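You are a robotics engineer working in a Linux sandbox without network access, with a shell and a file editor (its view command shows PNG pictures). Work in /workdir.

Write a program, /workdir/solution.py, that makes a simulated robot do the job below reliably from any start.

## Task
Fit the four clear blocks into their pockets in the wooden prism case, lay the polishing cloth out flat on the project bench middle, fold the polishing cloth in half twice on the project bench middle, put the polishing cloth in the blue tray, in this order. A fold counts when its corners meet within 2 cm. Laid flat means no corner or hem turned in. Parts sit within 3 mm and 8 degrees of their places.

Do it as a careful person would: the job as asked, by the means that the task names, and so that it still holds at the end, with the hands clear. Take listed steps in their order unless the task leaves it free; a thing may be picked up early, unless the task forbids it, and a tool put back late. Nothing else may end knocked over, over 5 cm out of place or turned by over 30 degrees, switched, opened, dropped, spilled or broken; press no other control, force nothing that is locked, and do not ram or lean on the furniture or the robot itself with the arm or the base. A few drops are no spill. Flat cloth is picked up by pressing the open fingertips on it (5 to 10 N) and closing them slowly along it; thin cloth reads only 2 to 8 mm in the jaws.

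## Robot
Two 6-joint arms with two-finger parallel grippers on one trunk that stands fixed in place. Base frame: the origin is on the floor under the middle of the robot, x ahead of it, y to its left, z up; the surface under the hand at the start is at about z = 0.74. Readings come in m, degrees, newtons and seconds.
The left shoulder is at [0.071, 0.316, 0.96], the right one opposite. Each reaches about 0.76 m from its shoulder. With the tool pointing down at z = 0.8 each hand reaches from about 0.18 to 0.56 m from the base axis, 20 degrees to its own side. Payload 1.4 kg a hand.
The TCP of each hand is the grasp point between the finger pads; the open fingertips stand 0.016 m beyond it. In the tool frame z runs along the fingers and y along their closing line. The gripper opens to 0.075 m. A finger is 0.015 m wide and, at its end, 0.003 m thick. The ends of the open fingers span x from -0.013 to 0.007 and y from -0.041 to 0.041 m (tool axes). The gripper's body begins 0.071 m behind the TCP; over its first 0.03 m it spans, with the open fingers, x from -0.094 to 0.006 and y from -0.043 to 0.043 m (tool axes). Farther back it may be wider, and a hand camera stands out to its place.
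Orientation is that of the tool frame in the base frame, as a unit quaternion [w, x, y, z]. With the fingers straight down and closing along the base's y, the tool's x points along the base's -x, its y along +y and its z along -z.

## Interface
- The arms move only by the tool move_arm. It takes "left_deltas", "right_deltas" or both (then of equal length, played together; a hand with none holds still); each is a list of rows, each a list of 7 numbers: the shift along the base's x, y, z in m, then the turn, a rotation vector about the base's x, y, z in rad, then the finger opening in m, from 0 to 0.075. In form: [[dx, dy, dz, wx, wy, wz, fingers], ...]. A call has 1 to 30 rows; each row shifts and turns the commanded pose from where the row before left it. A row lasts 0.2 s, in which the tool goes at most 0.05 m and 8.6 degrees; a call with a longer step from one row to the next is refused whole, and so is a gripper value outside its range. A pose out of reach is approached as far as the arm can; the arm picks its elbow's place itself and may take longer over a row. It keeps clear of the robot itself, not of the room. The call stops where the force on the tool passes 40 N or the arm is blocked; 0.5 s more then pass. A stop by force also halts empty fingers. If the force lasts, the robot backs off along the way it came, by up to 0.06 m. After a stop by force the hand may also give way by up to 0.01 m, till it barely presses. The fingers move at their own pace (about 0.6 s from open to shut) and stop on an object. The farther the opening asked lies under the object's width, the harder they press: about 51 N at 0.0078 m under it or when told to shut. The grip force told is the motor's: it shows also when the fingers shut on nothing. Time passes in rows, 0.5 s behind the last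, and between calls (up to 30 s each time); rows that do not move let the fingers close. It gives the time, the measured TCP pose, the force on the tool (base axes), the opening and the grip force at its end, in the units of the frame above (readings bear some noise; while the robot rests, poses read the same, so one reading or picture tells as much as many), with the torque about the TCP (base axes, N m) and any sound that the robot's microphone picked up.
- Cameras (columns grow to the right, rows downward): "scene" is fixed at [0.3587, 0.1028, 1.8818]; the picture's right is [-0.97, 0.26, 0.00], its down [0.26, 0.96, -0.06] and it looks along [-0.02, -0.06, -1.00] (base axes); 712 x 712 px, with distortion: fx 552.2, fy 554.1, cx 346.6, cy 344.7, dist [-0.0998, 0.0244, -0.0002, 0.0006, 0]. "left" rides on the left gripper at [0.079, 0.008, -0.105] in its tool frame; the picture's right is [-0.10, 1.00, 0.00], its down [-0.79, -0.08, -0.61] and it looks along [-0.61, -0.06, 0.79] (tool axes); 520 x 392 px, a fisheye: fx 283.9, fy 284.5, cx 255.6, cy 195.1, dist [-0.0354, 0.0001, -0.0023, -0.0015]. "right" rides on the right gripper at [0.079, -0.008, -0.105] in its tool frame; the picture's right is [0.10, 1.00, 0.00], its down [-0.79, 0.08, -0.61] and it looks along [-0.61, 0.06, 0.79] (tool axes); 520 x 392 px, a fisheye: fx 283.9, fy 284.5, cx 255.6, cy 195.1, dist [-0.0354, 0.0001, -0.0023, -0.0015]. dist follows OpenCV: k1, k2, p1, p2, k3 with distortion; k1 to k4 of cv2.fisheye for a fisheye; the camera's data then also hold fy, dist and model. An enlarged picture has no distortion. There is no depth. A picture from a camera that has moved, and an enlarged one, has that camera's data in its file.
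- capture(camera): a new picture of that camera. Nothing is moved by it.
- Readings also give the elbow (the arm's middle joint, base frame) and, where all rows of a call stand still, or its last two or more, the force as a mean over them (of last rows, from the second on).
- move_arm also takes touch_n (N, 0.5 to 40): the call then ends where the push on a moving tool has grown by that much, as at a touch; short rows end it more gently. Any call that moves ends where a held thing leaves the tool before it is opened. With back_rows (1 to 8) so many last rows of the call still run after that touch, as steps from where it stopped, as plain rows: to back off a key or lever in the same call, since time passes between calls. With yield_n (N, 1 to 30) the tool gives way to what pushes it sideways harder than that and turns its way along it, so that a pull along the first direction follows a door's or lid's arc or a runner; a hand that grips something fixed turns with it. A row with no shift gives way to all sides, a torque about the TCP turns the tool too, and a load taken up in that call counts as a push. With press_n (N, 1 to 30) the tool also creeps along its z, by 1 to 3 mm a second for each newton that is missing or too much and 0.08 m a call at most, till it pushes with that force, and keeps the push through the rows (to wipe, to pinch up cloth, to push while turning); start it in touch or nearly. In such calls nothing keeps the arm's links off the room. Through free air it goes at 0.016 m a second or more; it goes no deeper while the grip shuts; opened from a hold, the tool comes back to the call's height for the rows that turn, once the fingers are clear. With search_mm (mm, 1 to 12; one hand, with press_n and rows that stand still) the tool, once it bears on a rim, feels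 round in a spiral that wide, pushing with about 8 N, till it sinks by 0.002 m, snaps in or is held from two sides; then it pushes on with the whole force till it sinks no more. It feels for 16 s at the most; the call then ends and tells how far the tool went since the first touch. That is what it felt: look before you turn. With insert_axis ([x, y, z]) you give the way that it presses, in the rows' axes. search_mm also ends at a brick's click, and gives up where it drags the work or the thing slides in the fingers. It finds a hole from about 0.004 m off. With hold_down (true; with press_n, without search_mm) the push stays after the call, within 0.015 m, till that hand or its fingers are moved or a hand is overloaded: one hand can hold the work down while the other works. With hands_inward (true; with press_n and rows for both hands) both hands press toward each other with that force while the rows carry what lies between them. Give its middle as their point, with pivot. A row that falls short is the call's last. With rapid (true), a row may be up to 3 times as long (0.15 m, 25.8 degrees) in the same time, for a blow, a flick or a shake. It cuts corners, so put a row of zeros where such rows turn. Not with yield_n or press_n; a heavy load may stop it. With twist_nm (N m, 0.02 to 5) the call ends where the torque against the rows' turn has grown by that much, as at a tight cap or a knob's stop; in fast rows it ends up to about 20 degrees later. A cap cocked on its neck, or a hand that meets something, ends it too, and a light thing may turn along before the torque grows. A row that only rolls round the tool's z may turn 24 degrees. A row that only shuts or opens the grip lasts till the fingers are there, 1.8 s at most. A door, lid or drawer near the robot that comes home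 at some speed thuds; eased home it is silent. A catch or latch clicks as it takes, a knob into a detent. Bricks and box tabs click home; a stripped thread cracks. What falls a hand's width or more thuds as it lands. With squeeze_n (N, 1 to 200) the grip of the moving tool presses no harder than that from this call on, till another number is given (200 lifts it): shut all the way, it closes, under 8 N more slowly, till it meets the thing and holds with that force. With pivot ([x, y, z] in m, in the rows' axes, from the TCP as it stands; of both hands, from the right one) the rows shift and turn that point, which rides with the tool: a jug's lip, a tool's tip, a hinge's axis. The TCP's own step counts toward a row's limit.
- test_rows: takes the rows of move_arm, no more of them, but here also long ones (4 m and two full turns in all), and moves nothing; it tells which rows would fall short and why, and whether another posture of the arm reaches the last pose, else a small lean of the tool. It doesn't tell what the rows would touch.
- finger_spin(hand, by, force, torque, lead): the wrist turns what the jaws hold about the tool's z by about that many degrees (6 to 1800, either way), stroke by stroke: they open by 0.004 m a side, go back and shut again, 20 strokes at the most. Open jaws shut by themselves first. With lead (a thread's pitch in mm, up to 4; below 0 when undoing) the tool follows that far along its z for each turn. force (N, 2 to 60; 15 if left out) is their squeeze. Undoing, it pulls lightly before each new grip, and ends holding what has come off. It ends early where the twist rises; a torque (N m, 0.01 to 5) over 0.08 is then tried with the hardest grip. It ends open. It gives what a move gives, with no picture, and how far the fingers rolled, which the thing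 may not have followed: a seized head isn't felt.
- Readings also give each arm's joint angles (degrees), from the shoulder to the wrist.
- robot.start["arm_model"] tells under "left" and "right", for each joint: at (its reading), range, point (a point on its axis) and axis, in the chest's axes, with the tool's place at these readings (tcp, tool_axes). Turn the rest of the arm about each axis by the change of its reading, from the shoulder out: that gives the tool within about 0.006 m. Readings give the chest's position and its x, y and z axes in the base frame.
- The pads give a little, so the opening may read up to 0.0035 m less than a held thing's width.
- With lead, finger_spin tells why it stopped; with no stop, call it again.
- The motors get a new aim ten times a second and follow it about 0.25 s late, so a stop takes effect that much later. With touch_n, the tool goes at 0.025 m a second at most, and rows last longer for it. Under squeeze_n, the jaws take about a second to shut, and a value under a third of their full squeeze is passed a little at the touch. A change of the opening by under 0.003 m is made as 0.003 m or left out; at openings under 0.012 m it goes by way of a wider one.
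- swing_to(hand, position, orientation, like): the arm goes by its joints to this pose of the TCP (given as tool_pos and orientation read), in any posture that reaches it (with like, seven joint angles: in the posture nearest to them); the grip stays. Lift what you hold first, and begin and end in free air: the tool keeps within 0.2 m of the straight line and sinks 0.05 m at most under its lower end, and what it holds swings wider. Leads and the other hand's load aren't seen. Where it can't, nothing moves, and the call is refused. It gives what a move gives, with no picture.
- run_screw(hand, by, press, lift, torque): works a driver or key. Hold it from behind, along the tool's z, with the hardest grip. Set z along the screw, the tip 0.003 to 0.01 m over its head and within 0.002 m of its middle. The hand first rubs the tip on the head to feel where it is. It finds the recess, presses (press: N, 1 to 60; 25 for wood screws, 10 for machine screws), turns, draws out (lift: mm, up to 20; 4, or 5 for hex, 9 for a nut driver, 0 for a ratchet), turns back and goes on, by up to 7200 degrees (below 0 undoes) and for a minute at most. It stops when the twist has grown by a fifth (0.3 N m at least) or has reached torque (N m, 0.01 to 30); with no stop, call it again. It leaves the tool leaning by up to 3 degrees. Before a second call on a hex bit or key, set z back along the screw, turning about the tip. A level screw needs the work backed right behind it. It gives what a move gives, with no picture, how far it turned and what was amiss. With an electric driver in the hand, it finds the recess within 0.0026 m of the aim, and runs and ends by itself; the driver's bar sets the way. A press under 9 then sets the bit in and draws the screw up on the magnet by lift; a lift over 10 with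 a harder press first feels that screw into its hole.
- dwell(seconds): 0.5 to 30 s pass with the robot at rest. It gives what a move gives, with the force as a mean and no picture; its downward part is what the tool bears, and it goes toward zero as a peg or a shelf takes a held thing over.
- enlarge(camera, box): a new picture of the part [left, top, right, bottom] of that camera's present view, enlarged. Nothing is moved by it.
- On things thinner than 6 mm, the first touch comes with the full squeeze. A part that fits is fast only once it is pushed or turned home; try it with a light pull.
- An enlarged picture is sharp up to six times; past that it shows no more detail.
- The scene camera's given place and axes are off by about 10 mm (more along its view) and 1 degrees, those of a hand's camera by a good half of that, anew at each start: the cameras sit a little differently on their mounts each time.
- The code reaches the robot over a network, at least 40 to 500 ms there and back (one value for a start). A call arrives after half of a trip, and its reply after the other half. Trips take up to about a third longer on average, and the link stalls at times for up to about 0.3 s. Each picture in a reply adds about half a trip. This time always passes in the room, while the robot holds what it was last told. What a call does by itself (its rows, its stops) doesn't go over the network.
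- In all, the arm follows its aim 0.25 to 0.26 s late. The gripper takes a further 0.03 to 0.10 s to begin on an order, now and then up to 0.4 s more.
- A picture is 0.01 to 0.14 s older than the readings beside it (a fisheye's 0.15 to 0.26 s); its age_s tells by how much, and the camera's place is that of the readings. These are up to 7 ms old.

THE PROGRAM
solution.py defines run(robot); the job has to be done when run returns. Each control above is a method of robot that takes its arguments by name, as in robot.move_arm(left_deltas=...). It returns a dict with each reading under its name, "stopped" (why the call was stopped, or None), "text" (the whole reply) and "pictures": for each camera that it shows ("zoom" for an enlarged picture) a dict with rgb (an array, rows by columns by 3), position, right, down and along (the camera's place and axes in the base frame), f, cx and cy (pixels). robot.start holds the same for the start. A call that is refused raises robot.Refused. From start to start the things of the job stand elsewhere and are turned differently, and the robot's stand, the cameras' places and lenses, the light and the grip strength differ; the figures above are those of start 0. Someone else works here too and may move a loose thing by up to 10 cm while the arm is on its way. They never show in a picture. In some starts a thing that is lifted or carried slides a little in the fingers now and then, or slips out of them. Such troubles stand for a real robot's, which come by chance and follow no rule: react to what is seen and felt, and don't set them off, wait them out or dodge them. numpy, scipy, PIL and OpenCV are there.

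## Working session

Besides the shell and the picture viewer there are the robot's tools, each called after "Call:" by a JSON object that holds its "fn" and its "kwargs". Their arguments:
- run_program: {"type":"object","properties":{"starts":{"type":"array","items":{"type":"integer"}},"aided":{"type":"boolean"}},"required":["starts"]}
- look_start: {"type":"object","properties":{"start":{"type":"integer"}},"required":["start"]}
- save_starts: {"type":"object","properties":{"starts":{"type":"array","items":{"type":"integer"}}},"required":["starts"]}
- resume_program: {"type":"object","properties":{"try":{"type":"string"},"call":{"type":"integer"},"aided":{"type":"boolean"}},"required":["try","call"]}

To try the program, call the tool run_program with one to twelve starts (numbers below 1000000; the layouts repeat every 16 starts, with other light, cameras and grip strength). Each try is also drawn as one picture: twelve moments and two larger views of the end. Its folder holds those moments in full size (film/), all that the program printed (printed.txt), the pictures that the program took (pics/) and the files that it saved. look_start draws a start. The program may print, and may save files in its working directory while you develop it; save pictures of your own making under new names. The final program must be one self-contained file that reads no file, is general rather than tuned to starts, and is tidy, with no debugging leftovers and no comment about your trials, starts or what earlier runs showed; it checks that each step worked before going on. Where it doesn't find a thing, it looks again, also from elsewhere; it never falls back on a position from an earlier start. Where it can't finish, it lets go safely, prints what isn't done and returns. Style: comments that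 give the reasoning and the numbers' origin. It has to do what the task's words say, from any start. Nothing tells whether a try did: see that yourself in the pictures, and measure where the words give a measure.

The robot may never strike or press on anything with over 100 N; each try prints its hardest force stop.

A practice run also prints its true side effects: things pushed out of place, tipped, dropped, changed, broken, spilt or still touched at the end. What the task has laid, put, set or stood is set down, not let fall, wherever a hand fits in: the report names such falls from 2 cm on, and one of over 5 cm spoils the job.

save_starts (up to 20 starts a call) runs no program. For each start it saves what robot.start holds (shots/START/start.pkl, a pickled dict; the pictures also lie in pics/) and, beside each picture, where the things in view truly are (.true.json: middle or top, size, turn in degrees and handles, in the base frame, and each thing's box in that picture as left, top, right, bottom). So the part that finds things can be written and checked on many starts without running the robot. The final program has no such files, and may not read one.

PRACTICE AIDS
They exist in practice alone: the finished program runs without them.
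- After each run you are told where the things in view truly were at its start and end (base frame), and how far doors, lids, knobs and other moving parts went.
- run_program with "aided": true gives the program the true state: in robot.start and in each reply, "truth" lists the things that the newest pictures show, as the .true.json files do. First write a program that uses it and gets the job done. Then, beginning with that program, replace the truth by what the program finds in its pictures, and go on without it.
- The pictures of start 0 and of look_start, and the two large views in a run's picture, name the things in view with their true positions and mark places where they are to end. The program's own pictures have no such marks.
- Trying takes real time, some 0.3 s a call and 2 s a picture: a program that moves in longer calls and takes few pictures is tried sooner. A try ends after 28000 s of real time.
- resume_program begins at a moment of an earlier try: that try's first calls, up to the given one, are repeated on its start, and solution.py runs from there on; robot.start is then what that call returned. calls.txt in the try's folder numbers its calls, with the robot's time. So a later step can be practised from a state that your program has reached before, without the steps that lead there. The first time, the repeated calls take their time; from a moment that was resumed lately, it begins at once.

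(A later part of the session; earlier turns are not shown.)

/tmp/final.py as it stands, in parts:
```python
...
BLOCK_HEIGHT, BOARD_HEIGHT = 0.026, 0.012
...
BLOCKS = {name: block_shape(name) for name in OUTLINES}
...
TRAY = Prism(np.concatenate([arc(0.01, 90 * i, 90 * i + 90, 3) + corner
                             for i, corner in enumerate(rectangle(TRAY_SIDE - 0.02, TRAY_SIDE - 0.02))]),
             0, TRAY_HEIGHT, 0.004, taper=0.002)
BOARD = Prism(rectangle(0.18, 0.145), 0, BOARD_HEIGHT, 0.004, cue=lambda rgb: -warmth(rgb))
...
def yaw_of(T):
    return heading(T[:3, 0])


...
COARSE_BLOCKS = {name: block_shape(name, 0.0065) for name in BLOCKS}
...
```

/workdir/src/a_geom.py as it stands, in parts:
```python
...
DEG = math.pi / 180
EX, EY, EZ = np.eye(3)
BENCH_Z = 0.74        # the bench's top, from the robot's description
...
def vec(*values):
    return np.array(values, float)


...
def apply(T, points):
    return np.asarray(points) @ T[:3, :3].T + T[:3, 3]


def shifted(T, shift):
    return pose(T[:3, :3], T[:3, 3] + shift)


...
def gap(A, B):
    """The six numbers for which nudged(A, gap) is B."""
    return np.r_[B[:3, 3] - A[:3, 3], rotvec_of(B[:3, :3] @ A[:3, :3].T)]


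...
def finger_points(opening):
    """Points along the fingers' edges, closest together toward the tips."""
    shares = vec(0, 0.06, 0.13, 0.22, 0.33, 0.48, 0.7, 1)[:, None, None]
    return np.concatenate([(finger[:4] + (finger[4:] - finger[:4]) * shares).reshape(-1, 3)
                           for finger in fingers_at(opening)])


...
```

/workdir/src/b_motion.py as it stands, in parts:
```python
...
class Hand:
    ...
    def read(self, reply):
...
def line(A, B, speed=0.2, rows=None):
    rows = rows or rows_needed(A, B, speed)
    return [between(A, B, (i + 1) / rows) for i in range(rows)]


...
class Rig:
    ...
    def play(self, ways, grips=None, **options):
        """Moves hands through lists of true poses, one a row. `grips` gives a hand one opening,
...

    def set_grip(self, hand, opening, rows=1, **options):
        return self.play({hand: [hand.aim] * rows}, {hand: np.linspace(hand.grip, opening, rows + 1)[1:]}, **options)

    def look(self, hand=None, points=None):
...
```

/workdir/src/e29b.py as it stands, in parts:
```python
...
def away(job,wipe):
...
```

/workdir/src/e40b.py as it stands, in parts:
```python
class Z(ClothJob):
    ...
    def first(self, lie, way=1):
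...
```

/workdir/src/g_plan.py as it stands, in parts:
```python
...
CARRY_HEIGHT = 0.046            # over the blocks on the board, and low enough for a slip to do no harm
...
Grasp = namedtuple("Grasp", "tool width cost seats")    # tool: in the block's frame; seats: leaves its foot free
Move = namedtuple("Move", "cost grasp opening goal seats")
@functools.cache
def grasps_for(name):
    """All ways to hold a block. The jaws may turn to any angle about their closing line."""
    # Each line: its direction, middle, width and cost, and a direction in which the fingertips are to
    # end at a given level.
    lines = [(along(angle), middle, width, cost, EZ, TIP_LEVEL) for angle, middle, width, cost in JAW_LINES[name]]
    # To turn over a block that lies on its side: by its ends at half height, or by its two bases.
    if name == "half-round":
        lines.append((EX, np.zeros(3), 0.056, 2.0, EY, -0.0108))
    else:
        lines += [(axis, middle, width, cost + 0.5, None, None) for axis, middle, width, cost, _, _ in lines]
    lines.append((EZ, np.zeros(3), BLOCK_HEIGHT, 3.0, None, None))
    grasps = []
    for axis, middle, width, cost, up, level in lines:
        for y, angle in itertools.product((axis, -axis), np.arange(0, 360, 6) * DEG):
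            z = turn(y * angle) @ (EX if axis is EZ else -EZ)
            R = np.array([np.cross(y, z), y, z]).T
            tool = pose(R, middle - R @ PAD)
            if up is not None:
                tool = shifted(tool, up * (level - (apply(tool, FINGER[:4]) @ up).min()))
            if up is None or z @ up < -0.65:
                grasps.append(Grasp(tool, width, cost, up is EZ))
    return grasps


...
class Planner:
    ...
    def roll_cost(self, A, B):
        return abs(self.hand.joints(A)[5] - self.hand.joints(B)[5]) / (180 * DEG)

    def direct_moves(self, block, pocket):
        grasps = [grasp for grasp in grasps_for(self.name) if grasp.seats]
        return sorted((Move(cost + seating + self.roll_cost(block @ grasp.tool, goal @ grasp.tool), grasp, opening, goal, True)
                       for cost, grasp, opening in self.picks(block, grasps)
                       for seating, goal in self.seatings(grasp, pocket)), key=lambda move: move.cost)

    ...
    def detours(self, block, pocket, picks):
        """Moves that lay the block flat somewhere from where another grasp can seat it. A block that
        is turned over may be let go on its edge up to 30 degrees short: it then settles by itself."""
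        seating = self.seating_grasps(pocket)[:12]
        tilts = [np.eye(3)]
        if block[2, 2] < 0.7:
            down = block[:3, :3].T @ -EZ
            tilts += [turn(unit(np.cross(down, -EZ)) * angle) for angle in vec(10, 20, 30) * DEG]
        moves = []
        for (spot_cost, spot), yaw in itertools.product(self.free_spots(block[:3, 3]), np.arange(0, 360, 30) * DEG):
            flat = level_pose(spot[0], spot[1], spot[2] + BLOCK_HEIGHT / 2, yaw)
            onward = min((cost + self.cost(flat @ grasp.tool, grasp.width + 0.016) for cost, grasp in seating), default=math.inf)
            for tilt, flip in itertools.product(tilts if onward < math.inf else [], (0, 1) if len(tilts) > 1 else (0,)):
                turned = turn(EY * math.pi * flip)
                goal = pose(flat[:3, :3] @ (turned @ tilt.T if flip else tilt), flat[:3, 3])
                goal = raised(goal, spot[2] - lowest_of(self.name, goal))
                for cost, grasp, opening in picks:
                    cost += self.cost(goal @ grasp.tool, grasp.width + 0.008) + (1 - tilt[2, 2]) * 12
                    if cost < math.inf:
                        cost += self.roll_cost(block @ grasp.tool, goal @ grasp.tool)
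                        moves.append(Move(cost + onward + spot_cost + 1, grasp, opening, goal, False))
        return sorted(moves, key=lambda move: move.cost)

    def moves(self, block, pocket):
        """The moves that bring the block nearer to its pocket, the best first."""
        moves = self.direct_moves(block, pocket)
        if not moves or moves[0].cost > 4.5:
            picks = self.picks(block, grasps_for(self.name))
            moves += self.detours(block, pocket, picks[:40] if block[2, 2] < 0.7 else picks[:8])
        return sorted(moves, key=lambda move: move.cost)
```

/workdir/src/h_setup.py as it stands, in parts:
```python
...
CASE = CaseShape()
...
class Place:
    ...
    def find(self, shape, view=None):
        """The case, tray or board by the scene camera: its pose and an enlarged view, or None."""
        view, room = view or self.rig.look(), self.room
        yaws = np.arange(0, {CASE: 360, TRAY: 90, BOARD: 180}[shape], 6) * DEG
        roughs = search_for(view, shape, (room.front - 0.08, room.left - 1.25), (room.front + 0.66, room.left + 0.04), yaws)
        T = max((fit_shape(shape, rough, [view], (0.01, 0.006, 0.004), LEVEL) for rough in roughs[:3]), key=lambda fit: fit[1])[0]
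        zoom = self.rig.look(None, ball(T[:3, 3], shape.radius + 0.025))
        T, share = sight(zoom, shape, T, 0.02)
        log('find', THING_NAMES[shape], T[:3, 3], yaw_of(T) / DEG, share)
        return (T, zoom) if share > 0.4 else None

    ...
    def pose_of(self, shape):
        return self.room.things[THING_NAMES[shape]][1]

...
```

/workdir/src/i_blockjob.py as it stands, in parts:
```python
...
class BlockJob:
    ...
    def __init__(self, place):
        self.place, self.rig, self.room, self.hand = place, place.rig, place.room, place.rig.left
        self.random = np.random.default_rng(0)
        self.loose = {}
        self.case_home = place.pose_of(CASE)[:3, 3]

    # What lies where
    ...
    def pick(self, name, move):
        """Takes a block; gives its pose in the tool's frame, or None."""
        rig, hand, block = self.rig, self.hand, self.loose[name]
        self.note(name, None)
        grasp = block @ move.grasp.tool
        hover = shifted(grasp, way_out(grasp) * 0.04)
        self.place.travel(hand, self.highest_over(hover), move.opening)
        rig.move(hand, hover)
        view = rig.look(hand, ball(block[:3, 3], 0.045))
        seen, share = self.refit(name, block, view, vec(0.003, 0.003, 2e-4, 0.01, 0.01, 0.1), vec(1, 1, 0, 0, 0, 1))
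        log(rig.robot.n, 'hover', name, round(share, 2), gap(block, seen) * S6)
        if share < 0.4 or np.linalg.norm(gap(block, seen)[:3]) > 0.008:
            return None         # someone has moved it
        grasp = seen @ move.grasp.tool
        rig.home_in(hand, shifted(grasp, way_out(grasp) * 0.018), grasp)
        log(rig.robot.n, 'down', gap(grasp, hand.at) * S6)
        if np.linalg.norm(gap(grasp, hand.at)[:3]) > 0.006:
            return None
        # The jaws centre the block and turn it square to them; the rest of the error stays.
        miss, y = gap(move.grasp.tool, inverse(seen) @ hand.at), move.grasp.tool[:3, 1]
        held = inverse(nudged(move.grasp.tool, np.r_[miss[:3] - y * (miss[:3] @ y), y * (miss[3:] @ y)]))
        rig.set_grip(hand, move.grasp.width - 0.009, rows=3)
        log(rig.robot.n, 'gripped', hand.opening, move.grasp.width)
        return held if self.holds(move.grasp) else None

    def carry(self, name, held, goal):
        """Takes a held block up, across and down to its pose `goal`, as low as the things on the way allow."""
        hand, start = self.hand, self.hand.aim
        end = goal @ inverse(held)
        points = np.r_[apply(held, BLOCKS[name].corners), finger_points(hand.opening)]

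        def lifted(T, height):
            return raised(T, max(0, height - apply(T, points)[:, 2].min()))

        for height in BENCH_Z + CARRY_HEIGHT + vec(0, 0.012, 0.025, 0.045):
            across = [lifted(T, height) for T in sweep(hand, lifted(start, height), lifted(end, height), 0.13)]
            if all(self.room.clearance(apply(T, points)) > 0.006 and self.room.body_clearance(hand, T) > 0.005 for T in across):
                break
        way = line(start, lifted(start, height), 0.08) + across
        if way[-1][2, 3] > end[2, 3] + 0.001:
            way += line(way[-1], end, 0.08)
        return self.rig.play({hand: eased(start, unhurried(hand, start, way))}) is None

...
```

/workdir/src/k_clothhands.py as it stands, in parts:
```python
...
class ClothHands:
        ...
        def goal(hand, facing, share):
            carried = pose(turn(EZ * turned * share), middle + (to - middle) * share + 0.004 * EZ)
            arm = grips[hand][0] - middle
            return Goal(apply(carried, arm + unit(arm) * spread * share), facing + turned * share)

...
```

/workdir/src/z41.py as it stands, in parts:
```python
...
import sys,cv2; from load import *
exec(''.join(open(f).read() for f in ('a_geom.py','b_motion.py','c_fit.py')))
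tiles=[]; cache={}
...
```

View /workdir/v/a.png

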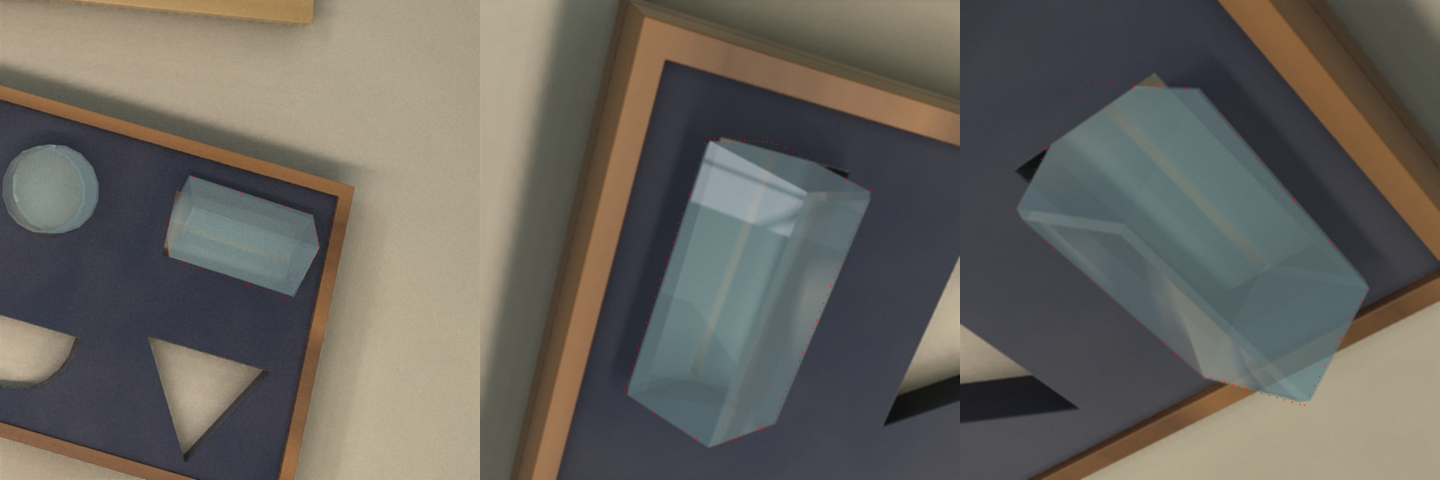

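```bash
cd /workdir; mkdir -p bak/0210; cp src/?_*.py bak/0210/; python3 - <<'EOF'
import re
def sub(f,a,b,n=1):
    s=open('src/'+f).read(); assert s.count(a)>=1,(f,a); assert n!=1 or s.count(a)==1,(f,a,s.count(a)); open('src/'+f,'w').write(s.replace(a,b))
sub('b_motion.py','''    def set_grip(self, hand, opening, rows=1, **options):
        return self.play({hand: [hand.aim] * rows}, {hand: np.linspace(hand.grip, opening, rows + 1)[1:]}, **options)
''','''    def set_grip(self, hand, opening, rows):
        """At the edge of the reach even a call that stands still may be cut short; the next starts from where the tool is."""
        for count in (rows, 1, 1):
            if not self.play({hand: [hand.aim] * count}, {hand: np.linspace(hand.grip, opening, count + 1)[1:]}):
                return
''')
sub('h_setup.py','''        yaws = np.arange(0, {CASE: 360, TRAY: 90, BOARD: 180}[shape], 6) * DEG
''','''        yaws = np.arange(0, {CASE: 360, TRAY: 90, BOARD: 180}[shape], 6) * DEG
        if shape is CASE and CASE.filled:       # with pockets filled it looks much the same either way round
            yaws = yaw_of(self.pose_of(CASE)) + np.arange(-60, 61, 6) * DEG
''')
sub('g_plan.py','''def grasps_for(name):
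    """All ways to hold a block. The jaws may turn to any angle about their closing line."""''','''def grasps_for(name, shallower=0.0):
    """All ways to hold a block. The jaws may turn to any angle about their closing line."""''')
sub('g_plan.py','''                grasps.append(Grasp(tool, width, cost, up is EZ))''','''                grasps.append(Grasp(shifted(tool, -z * shallower), width, cost, up is EZ))''')
sub('g_plan.py','''    def direct_moves(self, block, pocket):
        grasps = [grasp for grasp in grasps_for(self.name) if grasp.seats]
        return sorted((Move(cost + seating + self.roll_cost(block @ grasp.tool, goal @ grasp.tool), grasp, opening, goal, True)
                       for cost, grasp, opening in self.picks(block, grasps)
''','''    def direct_moves(self, block, pocket, grasps):
        return sorted((Move(cost + seating + self.roll_cost(block @ grasp.tool, goal @ grasp.tool), grasp, opening, goal, True)
                       for cost, grasp, opening in self.picks(block, [grasp for grasp in grasps if grasp.seats])
''')
sub('g_plan.py','''        """The moves that bring the block nearer to its pocket, the best first."""
        moves = self.direct_moves(block, pocket)
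        if not moves or moves[0].cost > 4.5:
            picks = self.picks(block, grasps_for(self.name))
            moves += self.detours(block, pocket, picks[:40] if block[2, 2] < 0.7 else picks[:8])
        return''','''        """The moves that bring the block nearer to its pocket, the best first. One that has fallen
        askew into a pocket can only be taken by what stands out of it."""
        for shallower in (0.0, 0.003, 0.006, 0.009):
            grasps = grasps_for(self.name, shallower)
            moves = self.direct_moves(block, pocket, grasps)
            if not moves or moves[0].cost > 4.5:
                moves += self.detours(block, pocket, self.picks(block, grasps)[:40 if block[2, 2] < 0.9 else 8])
            if moves:
                break
        return''')
sub('g_plan.py','''        if block[2, 2] < 0.7:
            down''','''        if block[2, 2] < 0.9:
            down''')
sub('i_blockjob.py','''        self.loose = {}
        self.case_home''','''        self.loose = {}
        self.doubted = set()        # blocks that the hand's camera missed the last time it came over them
        self.case_home''')
sub('i_blockjob.py','''        if share < 0.4 or np.linalg.norm(gap(block, seen)[:3]) > 0.008:
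            return None         # someone has moved it
''','''        if share < 0.4 and name in self.doubted:
            seen = block        # found here anew, so it is only that its tint doesn't show, as against the blue shirt
        elif share < 0.4 or np.linalg.norm(gap(block, seen)[:3]) > 0.008:
            self.doubted.add(name)
            return None         # someone has moved it
        self.doubted.discard(name)
''')
sub('i_blockjob.py','''        points = np.r_[apply(held, BLOCKS[name].corners), finger_points(hand.opening)]
''','''        points = np.r_[apply(held, np.r_[BLOCKS[name].corners, COARSE_BLOCKS[name].wire[0]]), finger_points(hand.opening)]
        # Dropped while it is being turned over, a block may roll away. So that is done just over the board.
        turned_over = (start @ held)[2, :3] @ goal[2, :3] < 0.7
        heights = [BOARD_HEIGHT + 0.009, BOARD_HEIGHT + 0.02] * int(turned_over) + list(CARRY_HEIGHT + vec(0, 0.012, 0.025, 0.045))
''')
sub('i_blockjob.py','''        for height in BENCH_Z + CARRY_HEIGHT + vec(0, 0.012, 0.025, 0.045):''','''        for height in BENCH_Z + np.array(heights):''')
EOF
grep -n "set_grip(" src/?_*.py | cut -c1-140; cd src; python3 z80.py; grep -n "def calibrate" -A8 d_calib.py
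```

```text
src/b_motion.py:219:    def set_grip(self, hand, opening, rows):
src/h_setup.py:55:                self.rig.set_grip(hand, hand.opening + 0.015, rows=3)
src/i_blockjob.py:150:        rig.set_grip(hand, opening, rows=2)
src/i_blockjob.py:183:        rig.set_grip(hand, move.grasp.width - 0.009, rows=3)
src/i_blockjob.py:330:            rig.set_grip(hand, grip, rows=2)
src/l_clothjob.py:70:        rig.set_grip(hand, 0, rows=5)
src/l_clothjob.py:76:        rig.set_grip(hand, 0.035, rows=3)
0.64 [0.5452 0.4965 0.7661] [[0.21, -0.75, 0.62], [0.98, 0.17, -0.13], [-0.01, 0.63, 0.77]]
0 [] 355
0.62 [0.5451 0.4965 0.7662] [[0.22, -0.75, 0.62], [0.98, 0.18, -0.13], [-0.01, 0.63, 0.77]]
0 [] 354
0.62 [0.5451 0.4965 0.7662] [[0.21, -0.75, 0.62], [0.98, 0.17, -0.13], [-0.01, 0.63, 0.77]]
0 [] 355
1 8 [(np.float64(0.3), 0.056, True), (np.float64(0.5), 0.056, True), (np.float64(0.8), 0.056, True), (np.float64(1.0), 0.056, True), (np.float64(1.1), 0.056, True)] [(np.float64(4.3), True)]
-1 1 [(np.float64(1.2), 0.056, True)] [(np.float64(4.0), False), (np.float64(4.1), False), (np.float64(4.1), False)]
40:def calibrate(rig, things, sightings):
41-    """`things` maps shapes to their poses on the bench. A sighting is (hand or None, view, shape,
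42-    the shape's pose in that camera). Sets the arms' offsets, the mounts, the scene camera and the
43-    things' poses; gives what is left of each sighting's error, in m."""
44-    shapes = list(things)
45-    # How far each unknown is expected to be off: an arm's joint zeros, its camera's mount and its
46-    # base; the scene camera; the things. Arms of this kind lean back by 1 degree at the base and
47-    # sag forward by as much at the shoulder.
48-    arm = np.r_[vec(0.6, 0.5, 0.7, 2, 2, 2) * DEG, [0.004] * 3, [0.5 * DEG] * 3, 0.007, 0.003, 0.002, 0.2 * DEG, 0.3 * DEG]
```

```bash
cd /workdir/src; COLS=6 SIZE=300 python3 cm.py 069 24; grep -E "==|pair|laid|missed|iron|hem|STOP|gaps" ../runs/069_start24/log.txt | cut -c1-170
```

```text
197 == r0 share 0.16 quad [117. 298.  70. 211.] flaw 20 open 0.17 top 0.815 mid [0.339 0.229] d01,23,12,03,02,13 [ 89. 202. 187.  77. 261.  76.] 
 pair 2.3 [array([0.346, 0.08 ]), array([0.3278, 0.2948])] 6
  STOP pinch stopped in row 13 (right hand): the held thing left the tool; the commanded pose is now the measured one
 laid -1 0.282 [0.0016, 0.0021] [0.13929045572670004, 0.4451644864304219]
  STOP undo None
220 == r1 share 0.44 quad [174. 220. 232. 425.] flaw 66 open 0.44 top 0.775 mid [0.333 0.234] d01,23,12,03,02,13 [176. 190. 294. 193. 379. 128.] 
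 pair 3.6 [array([0.3754, 0.1407]), array([0.3106, 0.3741])] 17
 missed
231 == r2 share 0.45 quad [190. 220. 228. 443.] flaw 73 open 0.44 top 0.775 mid [0.335 0.234] d01,23,12,03,02,13 [174. 187. 287. 196. 380. 123.] 
 pair 3.77 [array([0.3687, 0.1221]), array([0.3194, 0.3787])] 16
 missed
242 == r3 share 0.46 quad [204. 247. 190. 415.] flaw 57 open 0.46 top 0.776 mid [0.34  0.233] d01,23,12,03,02,13 [171. 188. 283. 198. 385. 123.] 
 pair 3.96 [array([0.3942, 0.1457]), array([0.3237, 0.3803])] 16
 missed
253 == r4 share 0.49 quad [218. 299. 163. 380.] flaw 57 open 0.49 top 0.777 mid [0.344 0.233] d01,23,12,03,02,13 [178. 186. 278. 200. 385. 126.] 
 pair 3.97 [array([0.3887, 0.1254]), array([0.328, 0.381])] 18
 laid 1 0.383 [0.0011, 0.0019] [0.013386915805561806, 0.6675732247150619]
276 == r5 share 0.51 quad [190. 212. 534. 323.] flaw 94 open 0.51 top 0.771 mid [0.513 0.175] d01,23,12,03,02,13 [247. 280. 192. 306. 435. 165.] 
 pair 2.8 [array([ 0.5361, -0.0168]), array([0.6046, 0.3501])] -13
 laid 1 0.441 [0.0024, 0.0026] [0.6846840742481275, 0.05380702893112232]
295 == r6 share 0.38 quad [219. 259. 433.  97.] flaw 33 open 0.38 top 0.77 mid [0.549 0.195] d01,23,12,03,02,13 [204. 237. 230. 295. 396. 103.] 
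 pair 2.24 [array([0.534 , 0.0554]), array([0.6135, 0.3445])] -19
 missed
304 == r7 share 0.39 quad [219. 257. 452. 112.] flaw 34 open 0.4 top 0.77 mid [0.553 0.192] d01,23,12,03,02,13 [205. 237. 231. 292. 406. 102.] 
 pair 1.48 [array([0.61, 0.01]), array([0.5368, 0.318 ])] 17
  STOP pinch stopped in row 14 (right hand): the arm was blocked; the commanded pose is now the measured one
 laid 1 0.349 [0.0016, 0.0019] [0.003833399815265526, 0.043046233605459276]
322 == r8 share 0.48 quad [103. 230. 459. 313.] flaw 55 open 0.48 top 0.765 mid [0.52  0.219] d01,23,12,03,02,13 [263. 279. 306. 241. 419.  40.] 
 pair 3.51 [array([0.583, 0.044]), array([0.5892, 0.397 ])] 5
 laid 1 0.386 [0.0014, 0.0018] [0.003833399815265526, 0.8749642650365154]
339 == r9 share 0.54 quad [386. 778. 266. 347.] flaw 294 open 0.55 top 0.765 mid [0.509 0.173] d01,23,12,03,02,13 [245. 231. 317. 262. 438.  89.] 
 pair 3.29 [array([ 0.5675, -0.0281]), array([0.6227, 0.3378])] -11
 laid 1 0.44 [0.0019, 0.0008] [0.8905229516062853, 0.0056186867091704675]
358 == r10 share 0.43 quad [119. 213. 470. 286.] flaw 46 open 0.44 top 0.772 mid [0.52  0.191] d01,23,12,03,02,13 [275. 246. 258. 288. 428.  20.] 
 pair -0.39 [array([0.4321, 0.142 ]), array([0.567, 0.384])] -29
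 laid -1 0.25 [0.0019, 0.0018] [0.012573993266010467, 0.0056186867091704675]
373 == r11 share 0.74 quad [322. 298. 293. 297.] flaw 48 open 0.73 top 0.764 mid [0.366 0.203] d01,23,12,03,02,13 [310. 290. 270. 233. 450. 319.] 
  gaps [[0.25, 0.39], [0.18, 0.05], [0.53, -0.02], [0.59, 0.33]] [ 2. 40. 36. 97.] 97
  hem [0.22 0.22] [32.  1.] 0.055
  hem [0.56 0.16] [27. 89.] 0.206
 laid -1 0.264 [0.0018, 0.0018] [0.0, 1.0]
  STOP undo None
391 == r12 share 0.78 quad [333. 339. 288. 290.] flaw 40 open 0.78 top 0.771 mid [0.376 0.217] d01,23,12,03,02,13 [294. 302. 285. 262. 425. 383.] 
  gaps [[0.19, 0.39], [0.18, 0.04], [0.53, 0.03], [0.54, 0.38]] [58. 51. 11. 37.] 69
  hem [0.18 0.22] [42. 47.] 0.167
  hem [0.53 0.21] [ 7. 30.] 0.067
 laid 1 0.282 [0.0018, 0.0018] [1.0, 0.0]
408 == r13 share 0.95 quad [338. 342. 349. 343.] flaw 26 open 0.94 top 0.755 mid [0.471 0.218] d01,23,12,03,02,13 [322. 316. 316. 332. 485. 421.] 
  gaps [[0.3, 0.4], [0.28, 0.05], [0.62, 0.02], [0.65, 0.37]] [ 4. 39. 14. 21.] 39
  hem [0.29 0.22] [32.  3.] 0.077
  hem [0.64 0.2 ] [35. 15.] 0.126
  STOP pinch stopped in row 13 (left hand): the held thing left the tool; the commanded pose is now the measured one
 laid -1 0.265 [0.0019, 0.0019] [0.0, 1.0]
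  STOP undo None
427 == r14 share 0.90 quad [315. 356. 337. 325.] flaw 22 open 0.89 top 0.762 mid [0.401 0.18 ] d01,23,12,03,02,13 [297. 321. 312. 333. 473. 417.] 
  gaps [[0.25, 0.38], [0.19, 0.04], [0.53, -0.03], [0.6, 0.31]] [19. 40. 12. 18.] 40
  hem [0.22 0.21] [39. 19.] 0.147
  hem [0.56 0.14] [11. 10.] 0.052
 laid 1 0.282 [0.0018, 0.0019] [1.0, 1.0]
444 == r15 share 0.97 quad [339. 343. 352. 347.] flaw 19 open 0.95 top 0.755 mid [0.46  0.205] d01,23,12,03,02,13 [322. 321. 325. 337. 487. 435.] 
  gaps [[0.29, 0.38], [0.27, 0.03], [0.62, 0.01], [0.64, 0.36]] [ 4. 27. 14. 13.] 27
 iron right 0.0 [0.27 0.03] 27
451 == r16 share 0.96 quad [339. 345. 351. 342.] flaw 20 open 0.95 top 0.755 mid [0.46  0.207] d01,23,12,03,02,13 [314. 321. 327. 337. 487. 430.] 
  gaps [[0.29, 0.38], [0.27, 0.03], [0.62, 0.01], [0.64, 0.36]] [ 4. 32. 15. 13.] 32
  hem [0.28 0.2 ] [28.  3.] 0.088
  hem [0.63 0.19] [27.  5.] 0.122
 laid -1 0.266 [0.0019, 0.0018] [0.0, 1.0]
  STOP undo None
```

View /workdir/v/a.png

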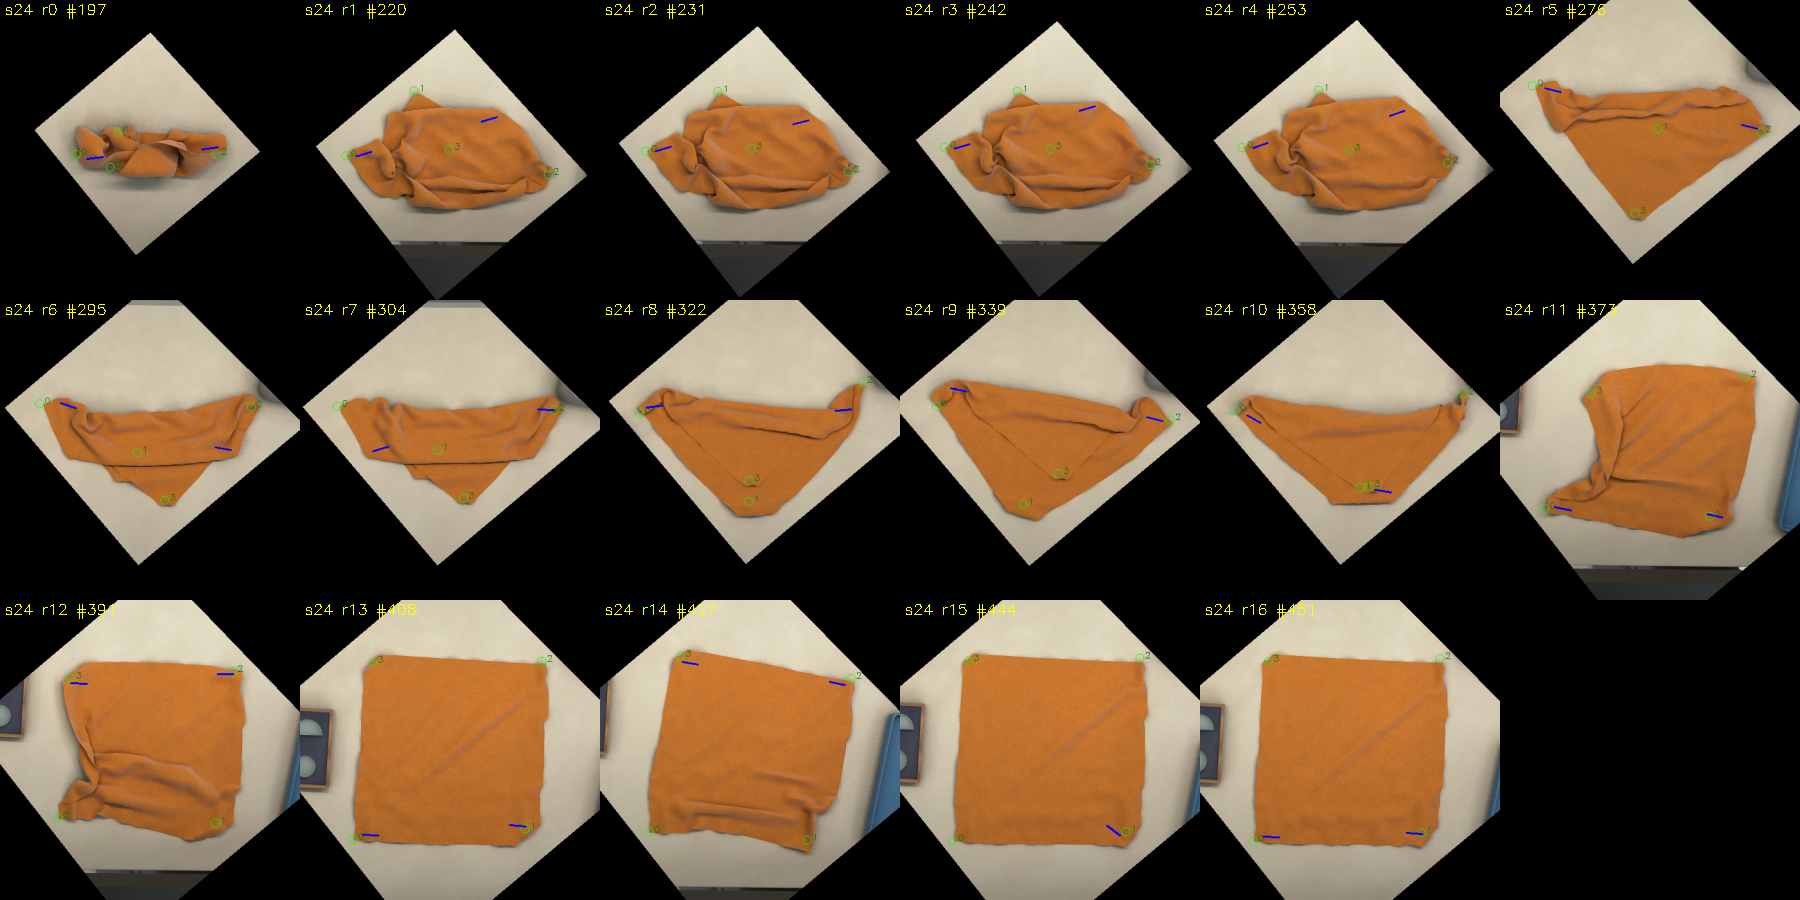

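```bash
cd /workdir/src; PACK=1 COLS=8 SIZE=240 python3 cm.py 069 31 30; for s in 31 30; do grep -E "==|laid|missed|iron|gaps|askew|fold |up \[|hang" ../runs/069_start$s/log.txt | grep -v "^   up" | sed -E 's/ quad.*flaw//; s/gaps \[\[.*\]\] /gaps /; s/d01,23,12,03,02,13//; s/ C \[.*//; s/top [0-9.]+ mid \[[^]]*\]//; s/Lay\(.*//' | cut -c1-120 | paste -sd' ' | sed 's/ \([0-9]* ==\)/\n\1/g' | cut -c1-230; echo; done
```

```text
210 == r0 share 0.16 20 open 0.17   [ 89. 202. 188.  77. 262.  76.]   laid -1 0.263 [0.002, 0.002] [0.026021995669353048, 0.566261399383308]
228 == r1 share 0.46 61 open 0.46   [194. 235. 339. 245. 419. 106.]   laid 1 0.27 [0.0017, 0.002] [0.38319565493239693, 0.8070621888937896]
243 == r2 share 0.97 8 open 0.96   [331. 346. 351. 347. 492. 481.]    gaps [ 6. 10.  4. 14.] 14  iron left 1.5 [0.63 0.3 ] 14
249 == r3 share 0.99 6 open 0.98   [347. 349. 352. 349. 493. 494.]    gaps [6. 7. 3. 1.] 7  askew 0.7 [-0.32  0.36 -0.  ]  fold 0.8 0.043 right      255 up [0.002, 0.002] [[-159, 175, 8], [154, 173, 2], [154, -182, 1], [-164, -174
264 == fold1 share 0.50 6 open 0.5   [  1.   5. 355. 349. 354. 350.]
271 == turned share 0.50 4 open 0.5   [  1.   5. 347. 342. 346. 343.]  fold 4.3 0.054 right      277 up [0.0027, 0.0024] [[147, -89, 5], [133, -96, 6], [-164, -89, 1], [-160, -88, 1]] [ 16.   4. 297. 308. 311. 294     279 hang [0.
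286 == fold2 share 0.26 11 open 0.27   [20. 13. 12.  5. 12. 22.]
295 == shoved share 0.26 10 open 0.26   [19. 12. 12.  5. 11. 22.]
307 == tray share 0.26 9 open 0.26   [18.  5. 18.  5.  5. 20.]

256 == r0 share 0.17 23 open 0.17   [ 89. 202. 188.  77. 262.  76.]   laid -1 0.29 [0.002, 0.0029] [0.16802167367995458, 0.1405134789107504]
275 == r1 share 0.38 34 open 0.38   [217. 217. 312. 251. 431.  98.]   laid 1 0.251 [0.002, 0.002] [0.16802167367995458, 0.6243047335825674]
290 == r2 share 0.96 7 open 0.95   [340. 342. 350. 351. 495. 482.]    gaps [ 6.  8. 12.  1.] 13  iron left 0.0 [ 0.28 -0.05] 12
296 == r3 share 0.96 7 open 0.94   [340. 339. 349. 351. 495. 480.]    gaps [ 6.  8. 15.  0.] 16  iron left 0.0 [ 0.28 -0.05] 15
302 == r4 share 0.96 6 open 0.95   [340. 342. 349. 352. 495. 483.]    gaps [ 6.  8. 12.  0.] 13  missed
312 == r5 share 0.95 5 open 0.92   [341. 347. 348. 337. 495. 476.]    gaps [15. 14. 13.  2.] 16  iron left 0.3 [0.63 0.31] 15
318 == r6 share 0.94 5 open 0.92   [339. 347. 346. 337. 495. 473.]    gaps [17. 14. 13.  2.] 17  iron left 0.2 [0.63 0.31] 17
324 == r7 share 0.94 5 open 0.92   [338. 347. 346. 337. 495. 473.]    gaps [17. 14. 13.  2.] 17  laid 1 0.265 [0.0018, 0.002] [1.0, 1.0]
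339 == r8 share 0.97 5 open 0.96   [343. 349. 351. 346. 500. 482.]    gaps [ 1. 10.  1.  9.] 10
345 == centred share 0.97 5 open 0.96   [349. 350. 344. 351. 502. 484.]   askew 12.8 [0.34 0.34 0.  ]
351 == evened share 0.98 4 open 0.96   [349. 351. 349. 348. 491. 496.]   fold 3.1 0.043 right      357 up [0.0018, 0.0018] [[-161, 177, 1], [158, 182, 2], [162, -172, 1], [-159, -178, 8]] [319. 321. 354. 355. 476. 4     359 hang [
366 == fold1 share 0.50 8 open 0.49   [  5.   5. 353. 354. 352. 355.]
374 == turned share 0.50 3 open 0.49   [  5.   6. 346. 349. 346. 350.]  fold 7.4 0.054 left      380 up [0.002, 0.0055] [[-157, 80, 1], [-157, 75, 5], [150, 87, 4], [159, 81, 1]] [  6.  11. 306. 316. 307. 315.]
385 == turned share 0.48 12 open 0.48   [  6.  10. 342. 350. 342. 350.]
393 == turned share 0.48 9 open 0.48   [  5.   9. 346. 352. 344. 354.]  fold 5.0 0.05 left      400 up [0.002, 0.0029] [[-156, 64, 1], [-157, 60, 4], [142, 103, 3], [153, 99, 1]] [  5.  11. 303. 311. 301. 312.]     402 hang [0.001
409 == fold2 share 0.29 28 open 0.28   [14. 28. 50. 28. 49. 35.]
411 == r0 share 0.29 28 open 0.28   [14. 28. 50. 28. 49. 35.]   laid -1 0.183 [0.0022, 0.0018] [0.07696952312311396, 0.6561991288767522]
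430 == r1 share 0.29 36 open 0.28   [100. 101.  45.  32. 117.  97.]   laid -1 0.313 [0.0018, 0.0022] [0.48237600058194524, 0.47588639257885224]
457 == r2 share 0.65 30 open 0.65   [289. 325. 108. 339. 243. 432.]   missed
466 == r3 share 0.65 29 open 0.64   [289. 320. 106. 338. 242. 426.]   laid 1 0.236 [0.0018, 0.0015] [0.8511445601933861, 0.14464450281124172]
482 == r4 share 0.86 18 open 0.86   [341. 258. 334. 345. 430. 470.]    gaps [53.  6.  4. 30.] 53  laid 1 0.268 [0.002, 0.002] [1.0, 0.0]
497 == r5 share 0.97 5 open 0.96   [347. 345. 350. 344. 492. 489.]    gaps [ 7. 10.  4.  4.] 10
503 == centred share 0.98 5 open 0.98   [342. 352. 352. 348. 496. 489.]   askew 5.7 [ 0.34  0.34 -0.  ]
509 == evened share 0.99 4 open 0.99   [348. 352. 353. 350. 496. 496.]   fold 2.9 0.043 right      515 up [0.0011, 0.002] [[172, -172, 1], [160, 179, 1], [-161, 174, 3], [-148, -179, 1]] [351. 353. 321. 320. 480. 47     517 hang [
524 == fold1 share 0.52 9 open 0.51   [353. 354.  14.  47. 339. 368.]
532 == turned share 0.50 11 open 0.49   [342. 341.  15.  49. 328. 354.]  fold 6.1 0.054 left      539 up [0.002, 0.0024] [[142, 113, 1], [-156, 80, 1], [-142, 84, 2], [163, 62, 3]] [300. 306.  14.  55. 286. 320.]     541 hang [0.0
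548 == fold2 share 0.27 17 open 0.27   [32. 29. 12. 53. 27. 21.]
550 == r0 share 0.27 17 open 0.27   [32. 29. 12. 53. 27. 21.]   laid -1 0.168 [0.0024, 0.0018] [0.9002168129264155, 0.35663233106210523]
566 == r1 share 0.26 33 open 0.26   [255.  59.  31. 221. 266.  36.]   laid -1 0.318 [0.0018, 0.002] [0.9030302742639172, 0.12088474978329615]
587 == r2 share 0.76 15 open 0.76   [318. 350. 168. 301. 467. 311.]    gaps [ 38. 123.   7.   4.] 123  laid 1 0.281 [0.0018, 0.002] [1.0, 1.0]
604 == r3 share 0.97 8 open 0.94   [344. 336. 346. 342. 492. 476.]    gaps [ 6. 14.  4. 13.] 14  iron left 0.0 [ 0.27 -0.04] 14
610 == r4 share 0.97 9 open 0.94   [344. 336. 344. 342. 492. 475.]    gaps [ 6. 15.  4. 13.] 15  iron left 0.0 [ 0.27 -0.04] 15
616 == r5 share 0.97 9 open 0.94   [344. 336. 344. 342. 492. 475.]    gaps [ 6. 16.  4. 13.] 16  laid -1 0.267 [0.0018, 0.0018] [0.0, 1.0]
633 == r6 share 0.94 30 open 0.92   [336. 351. 327. 341. 486. 472.]    gaps [14. 30.  1.  5.] 34  laid 1 0.269 [0.002, 0.002] [1.0, 1.0]
648 == r7 share 0.98 9 open 0.96   [348. 347. 338. 350. 494. 484.]    gaps [ 7. 21.  4.  2.] 21  iron left 0.0 [ 0.27 -0.05] 21
654 == r8 share 0.98 8 open 0.96   [346. 347. 339. 350. 494. 484.]    gaps [ 7. 19.  4.  2.] 19  iron left 0.0 [ 0.27 -0.05] 19
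660 == r9 share 0.98 8 open 0.96   [346. 347. 342. 350. 494. 486.]    gaps [ 7. 16.  5.  2.] 17  laid -1 0.268 [0.0018, 0.0018] [1.0, 1.0]
677 == r10 share 0.90 100 open 0.89   [322. 345. 315. 323. 475. 447.]    gaps [ 3. 32. 40.  4.] 130  laid 1 0.271 [0.0018, 0.002] [1.0, 1.0]
692 == r11 share 0.98 7 open 0.96   [344. 345. 332. 354. 492. 480.]    gaps [ 1.  3. 16.  7.] 16
698 == centred share 0.99 8 open 0.96   [349. 342. 339. 355. 494. 486.]   askew 5.1 [ 0.33  0.35 -0.  ]
704 == evened share 1.00 10 open 0.98   [347. 345. 344. 354. 496. 488.]   fold 2.7 0.043 right      710 up [0.0018, 0.002] [[-158, 174, 1], [-124, -171, 1], [161, -173, 1], [162, 178, 1]] [346. 350. 285. 320. 471. 45     712 hang 
719 == fold1 share 0.51 14 open 0.51   [352. 348.  34.   9. 339. 361.]
727 == turned share 0.50 14 open 0.49   [344. 337.  36.   9. 329. 353.]  fold 6.6 0.054 left      733 up [0.0073, 0.0092] [[-154, 78, 1], [157, 58, 8], [144, 90, 1], [-159, 74, 1]] [312. 304.  36.   7. 298. 317.]
737 == turned share 0.49 14 open 0.49   [343. 334.  36.   8. 327. 349.]
745 == turned share 0.50 18 open 0.49   [347. 341.  36.   9. 332. 356.]  fold 7.8 0.05 left      753 up [0.002, 0.0029] [[-152, 73, 1], [156, 68, 9], [140, 103, 1], [-159, 72, 1]] [308. 300.  39.   7. 293. 315.]     755 hang [0.00
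762 == fold2 share 0.27 25 open 0.27   [ 9. 40. 43. 11. 41. 13.]
```

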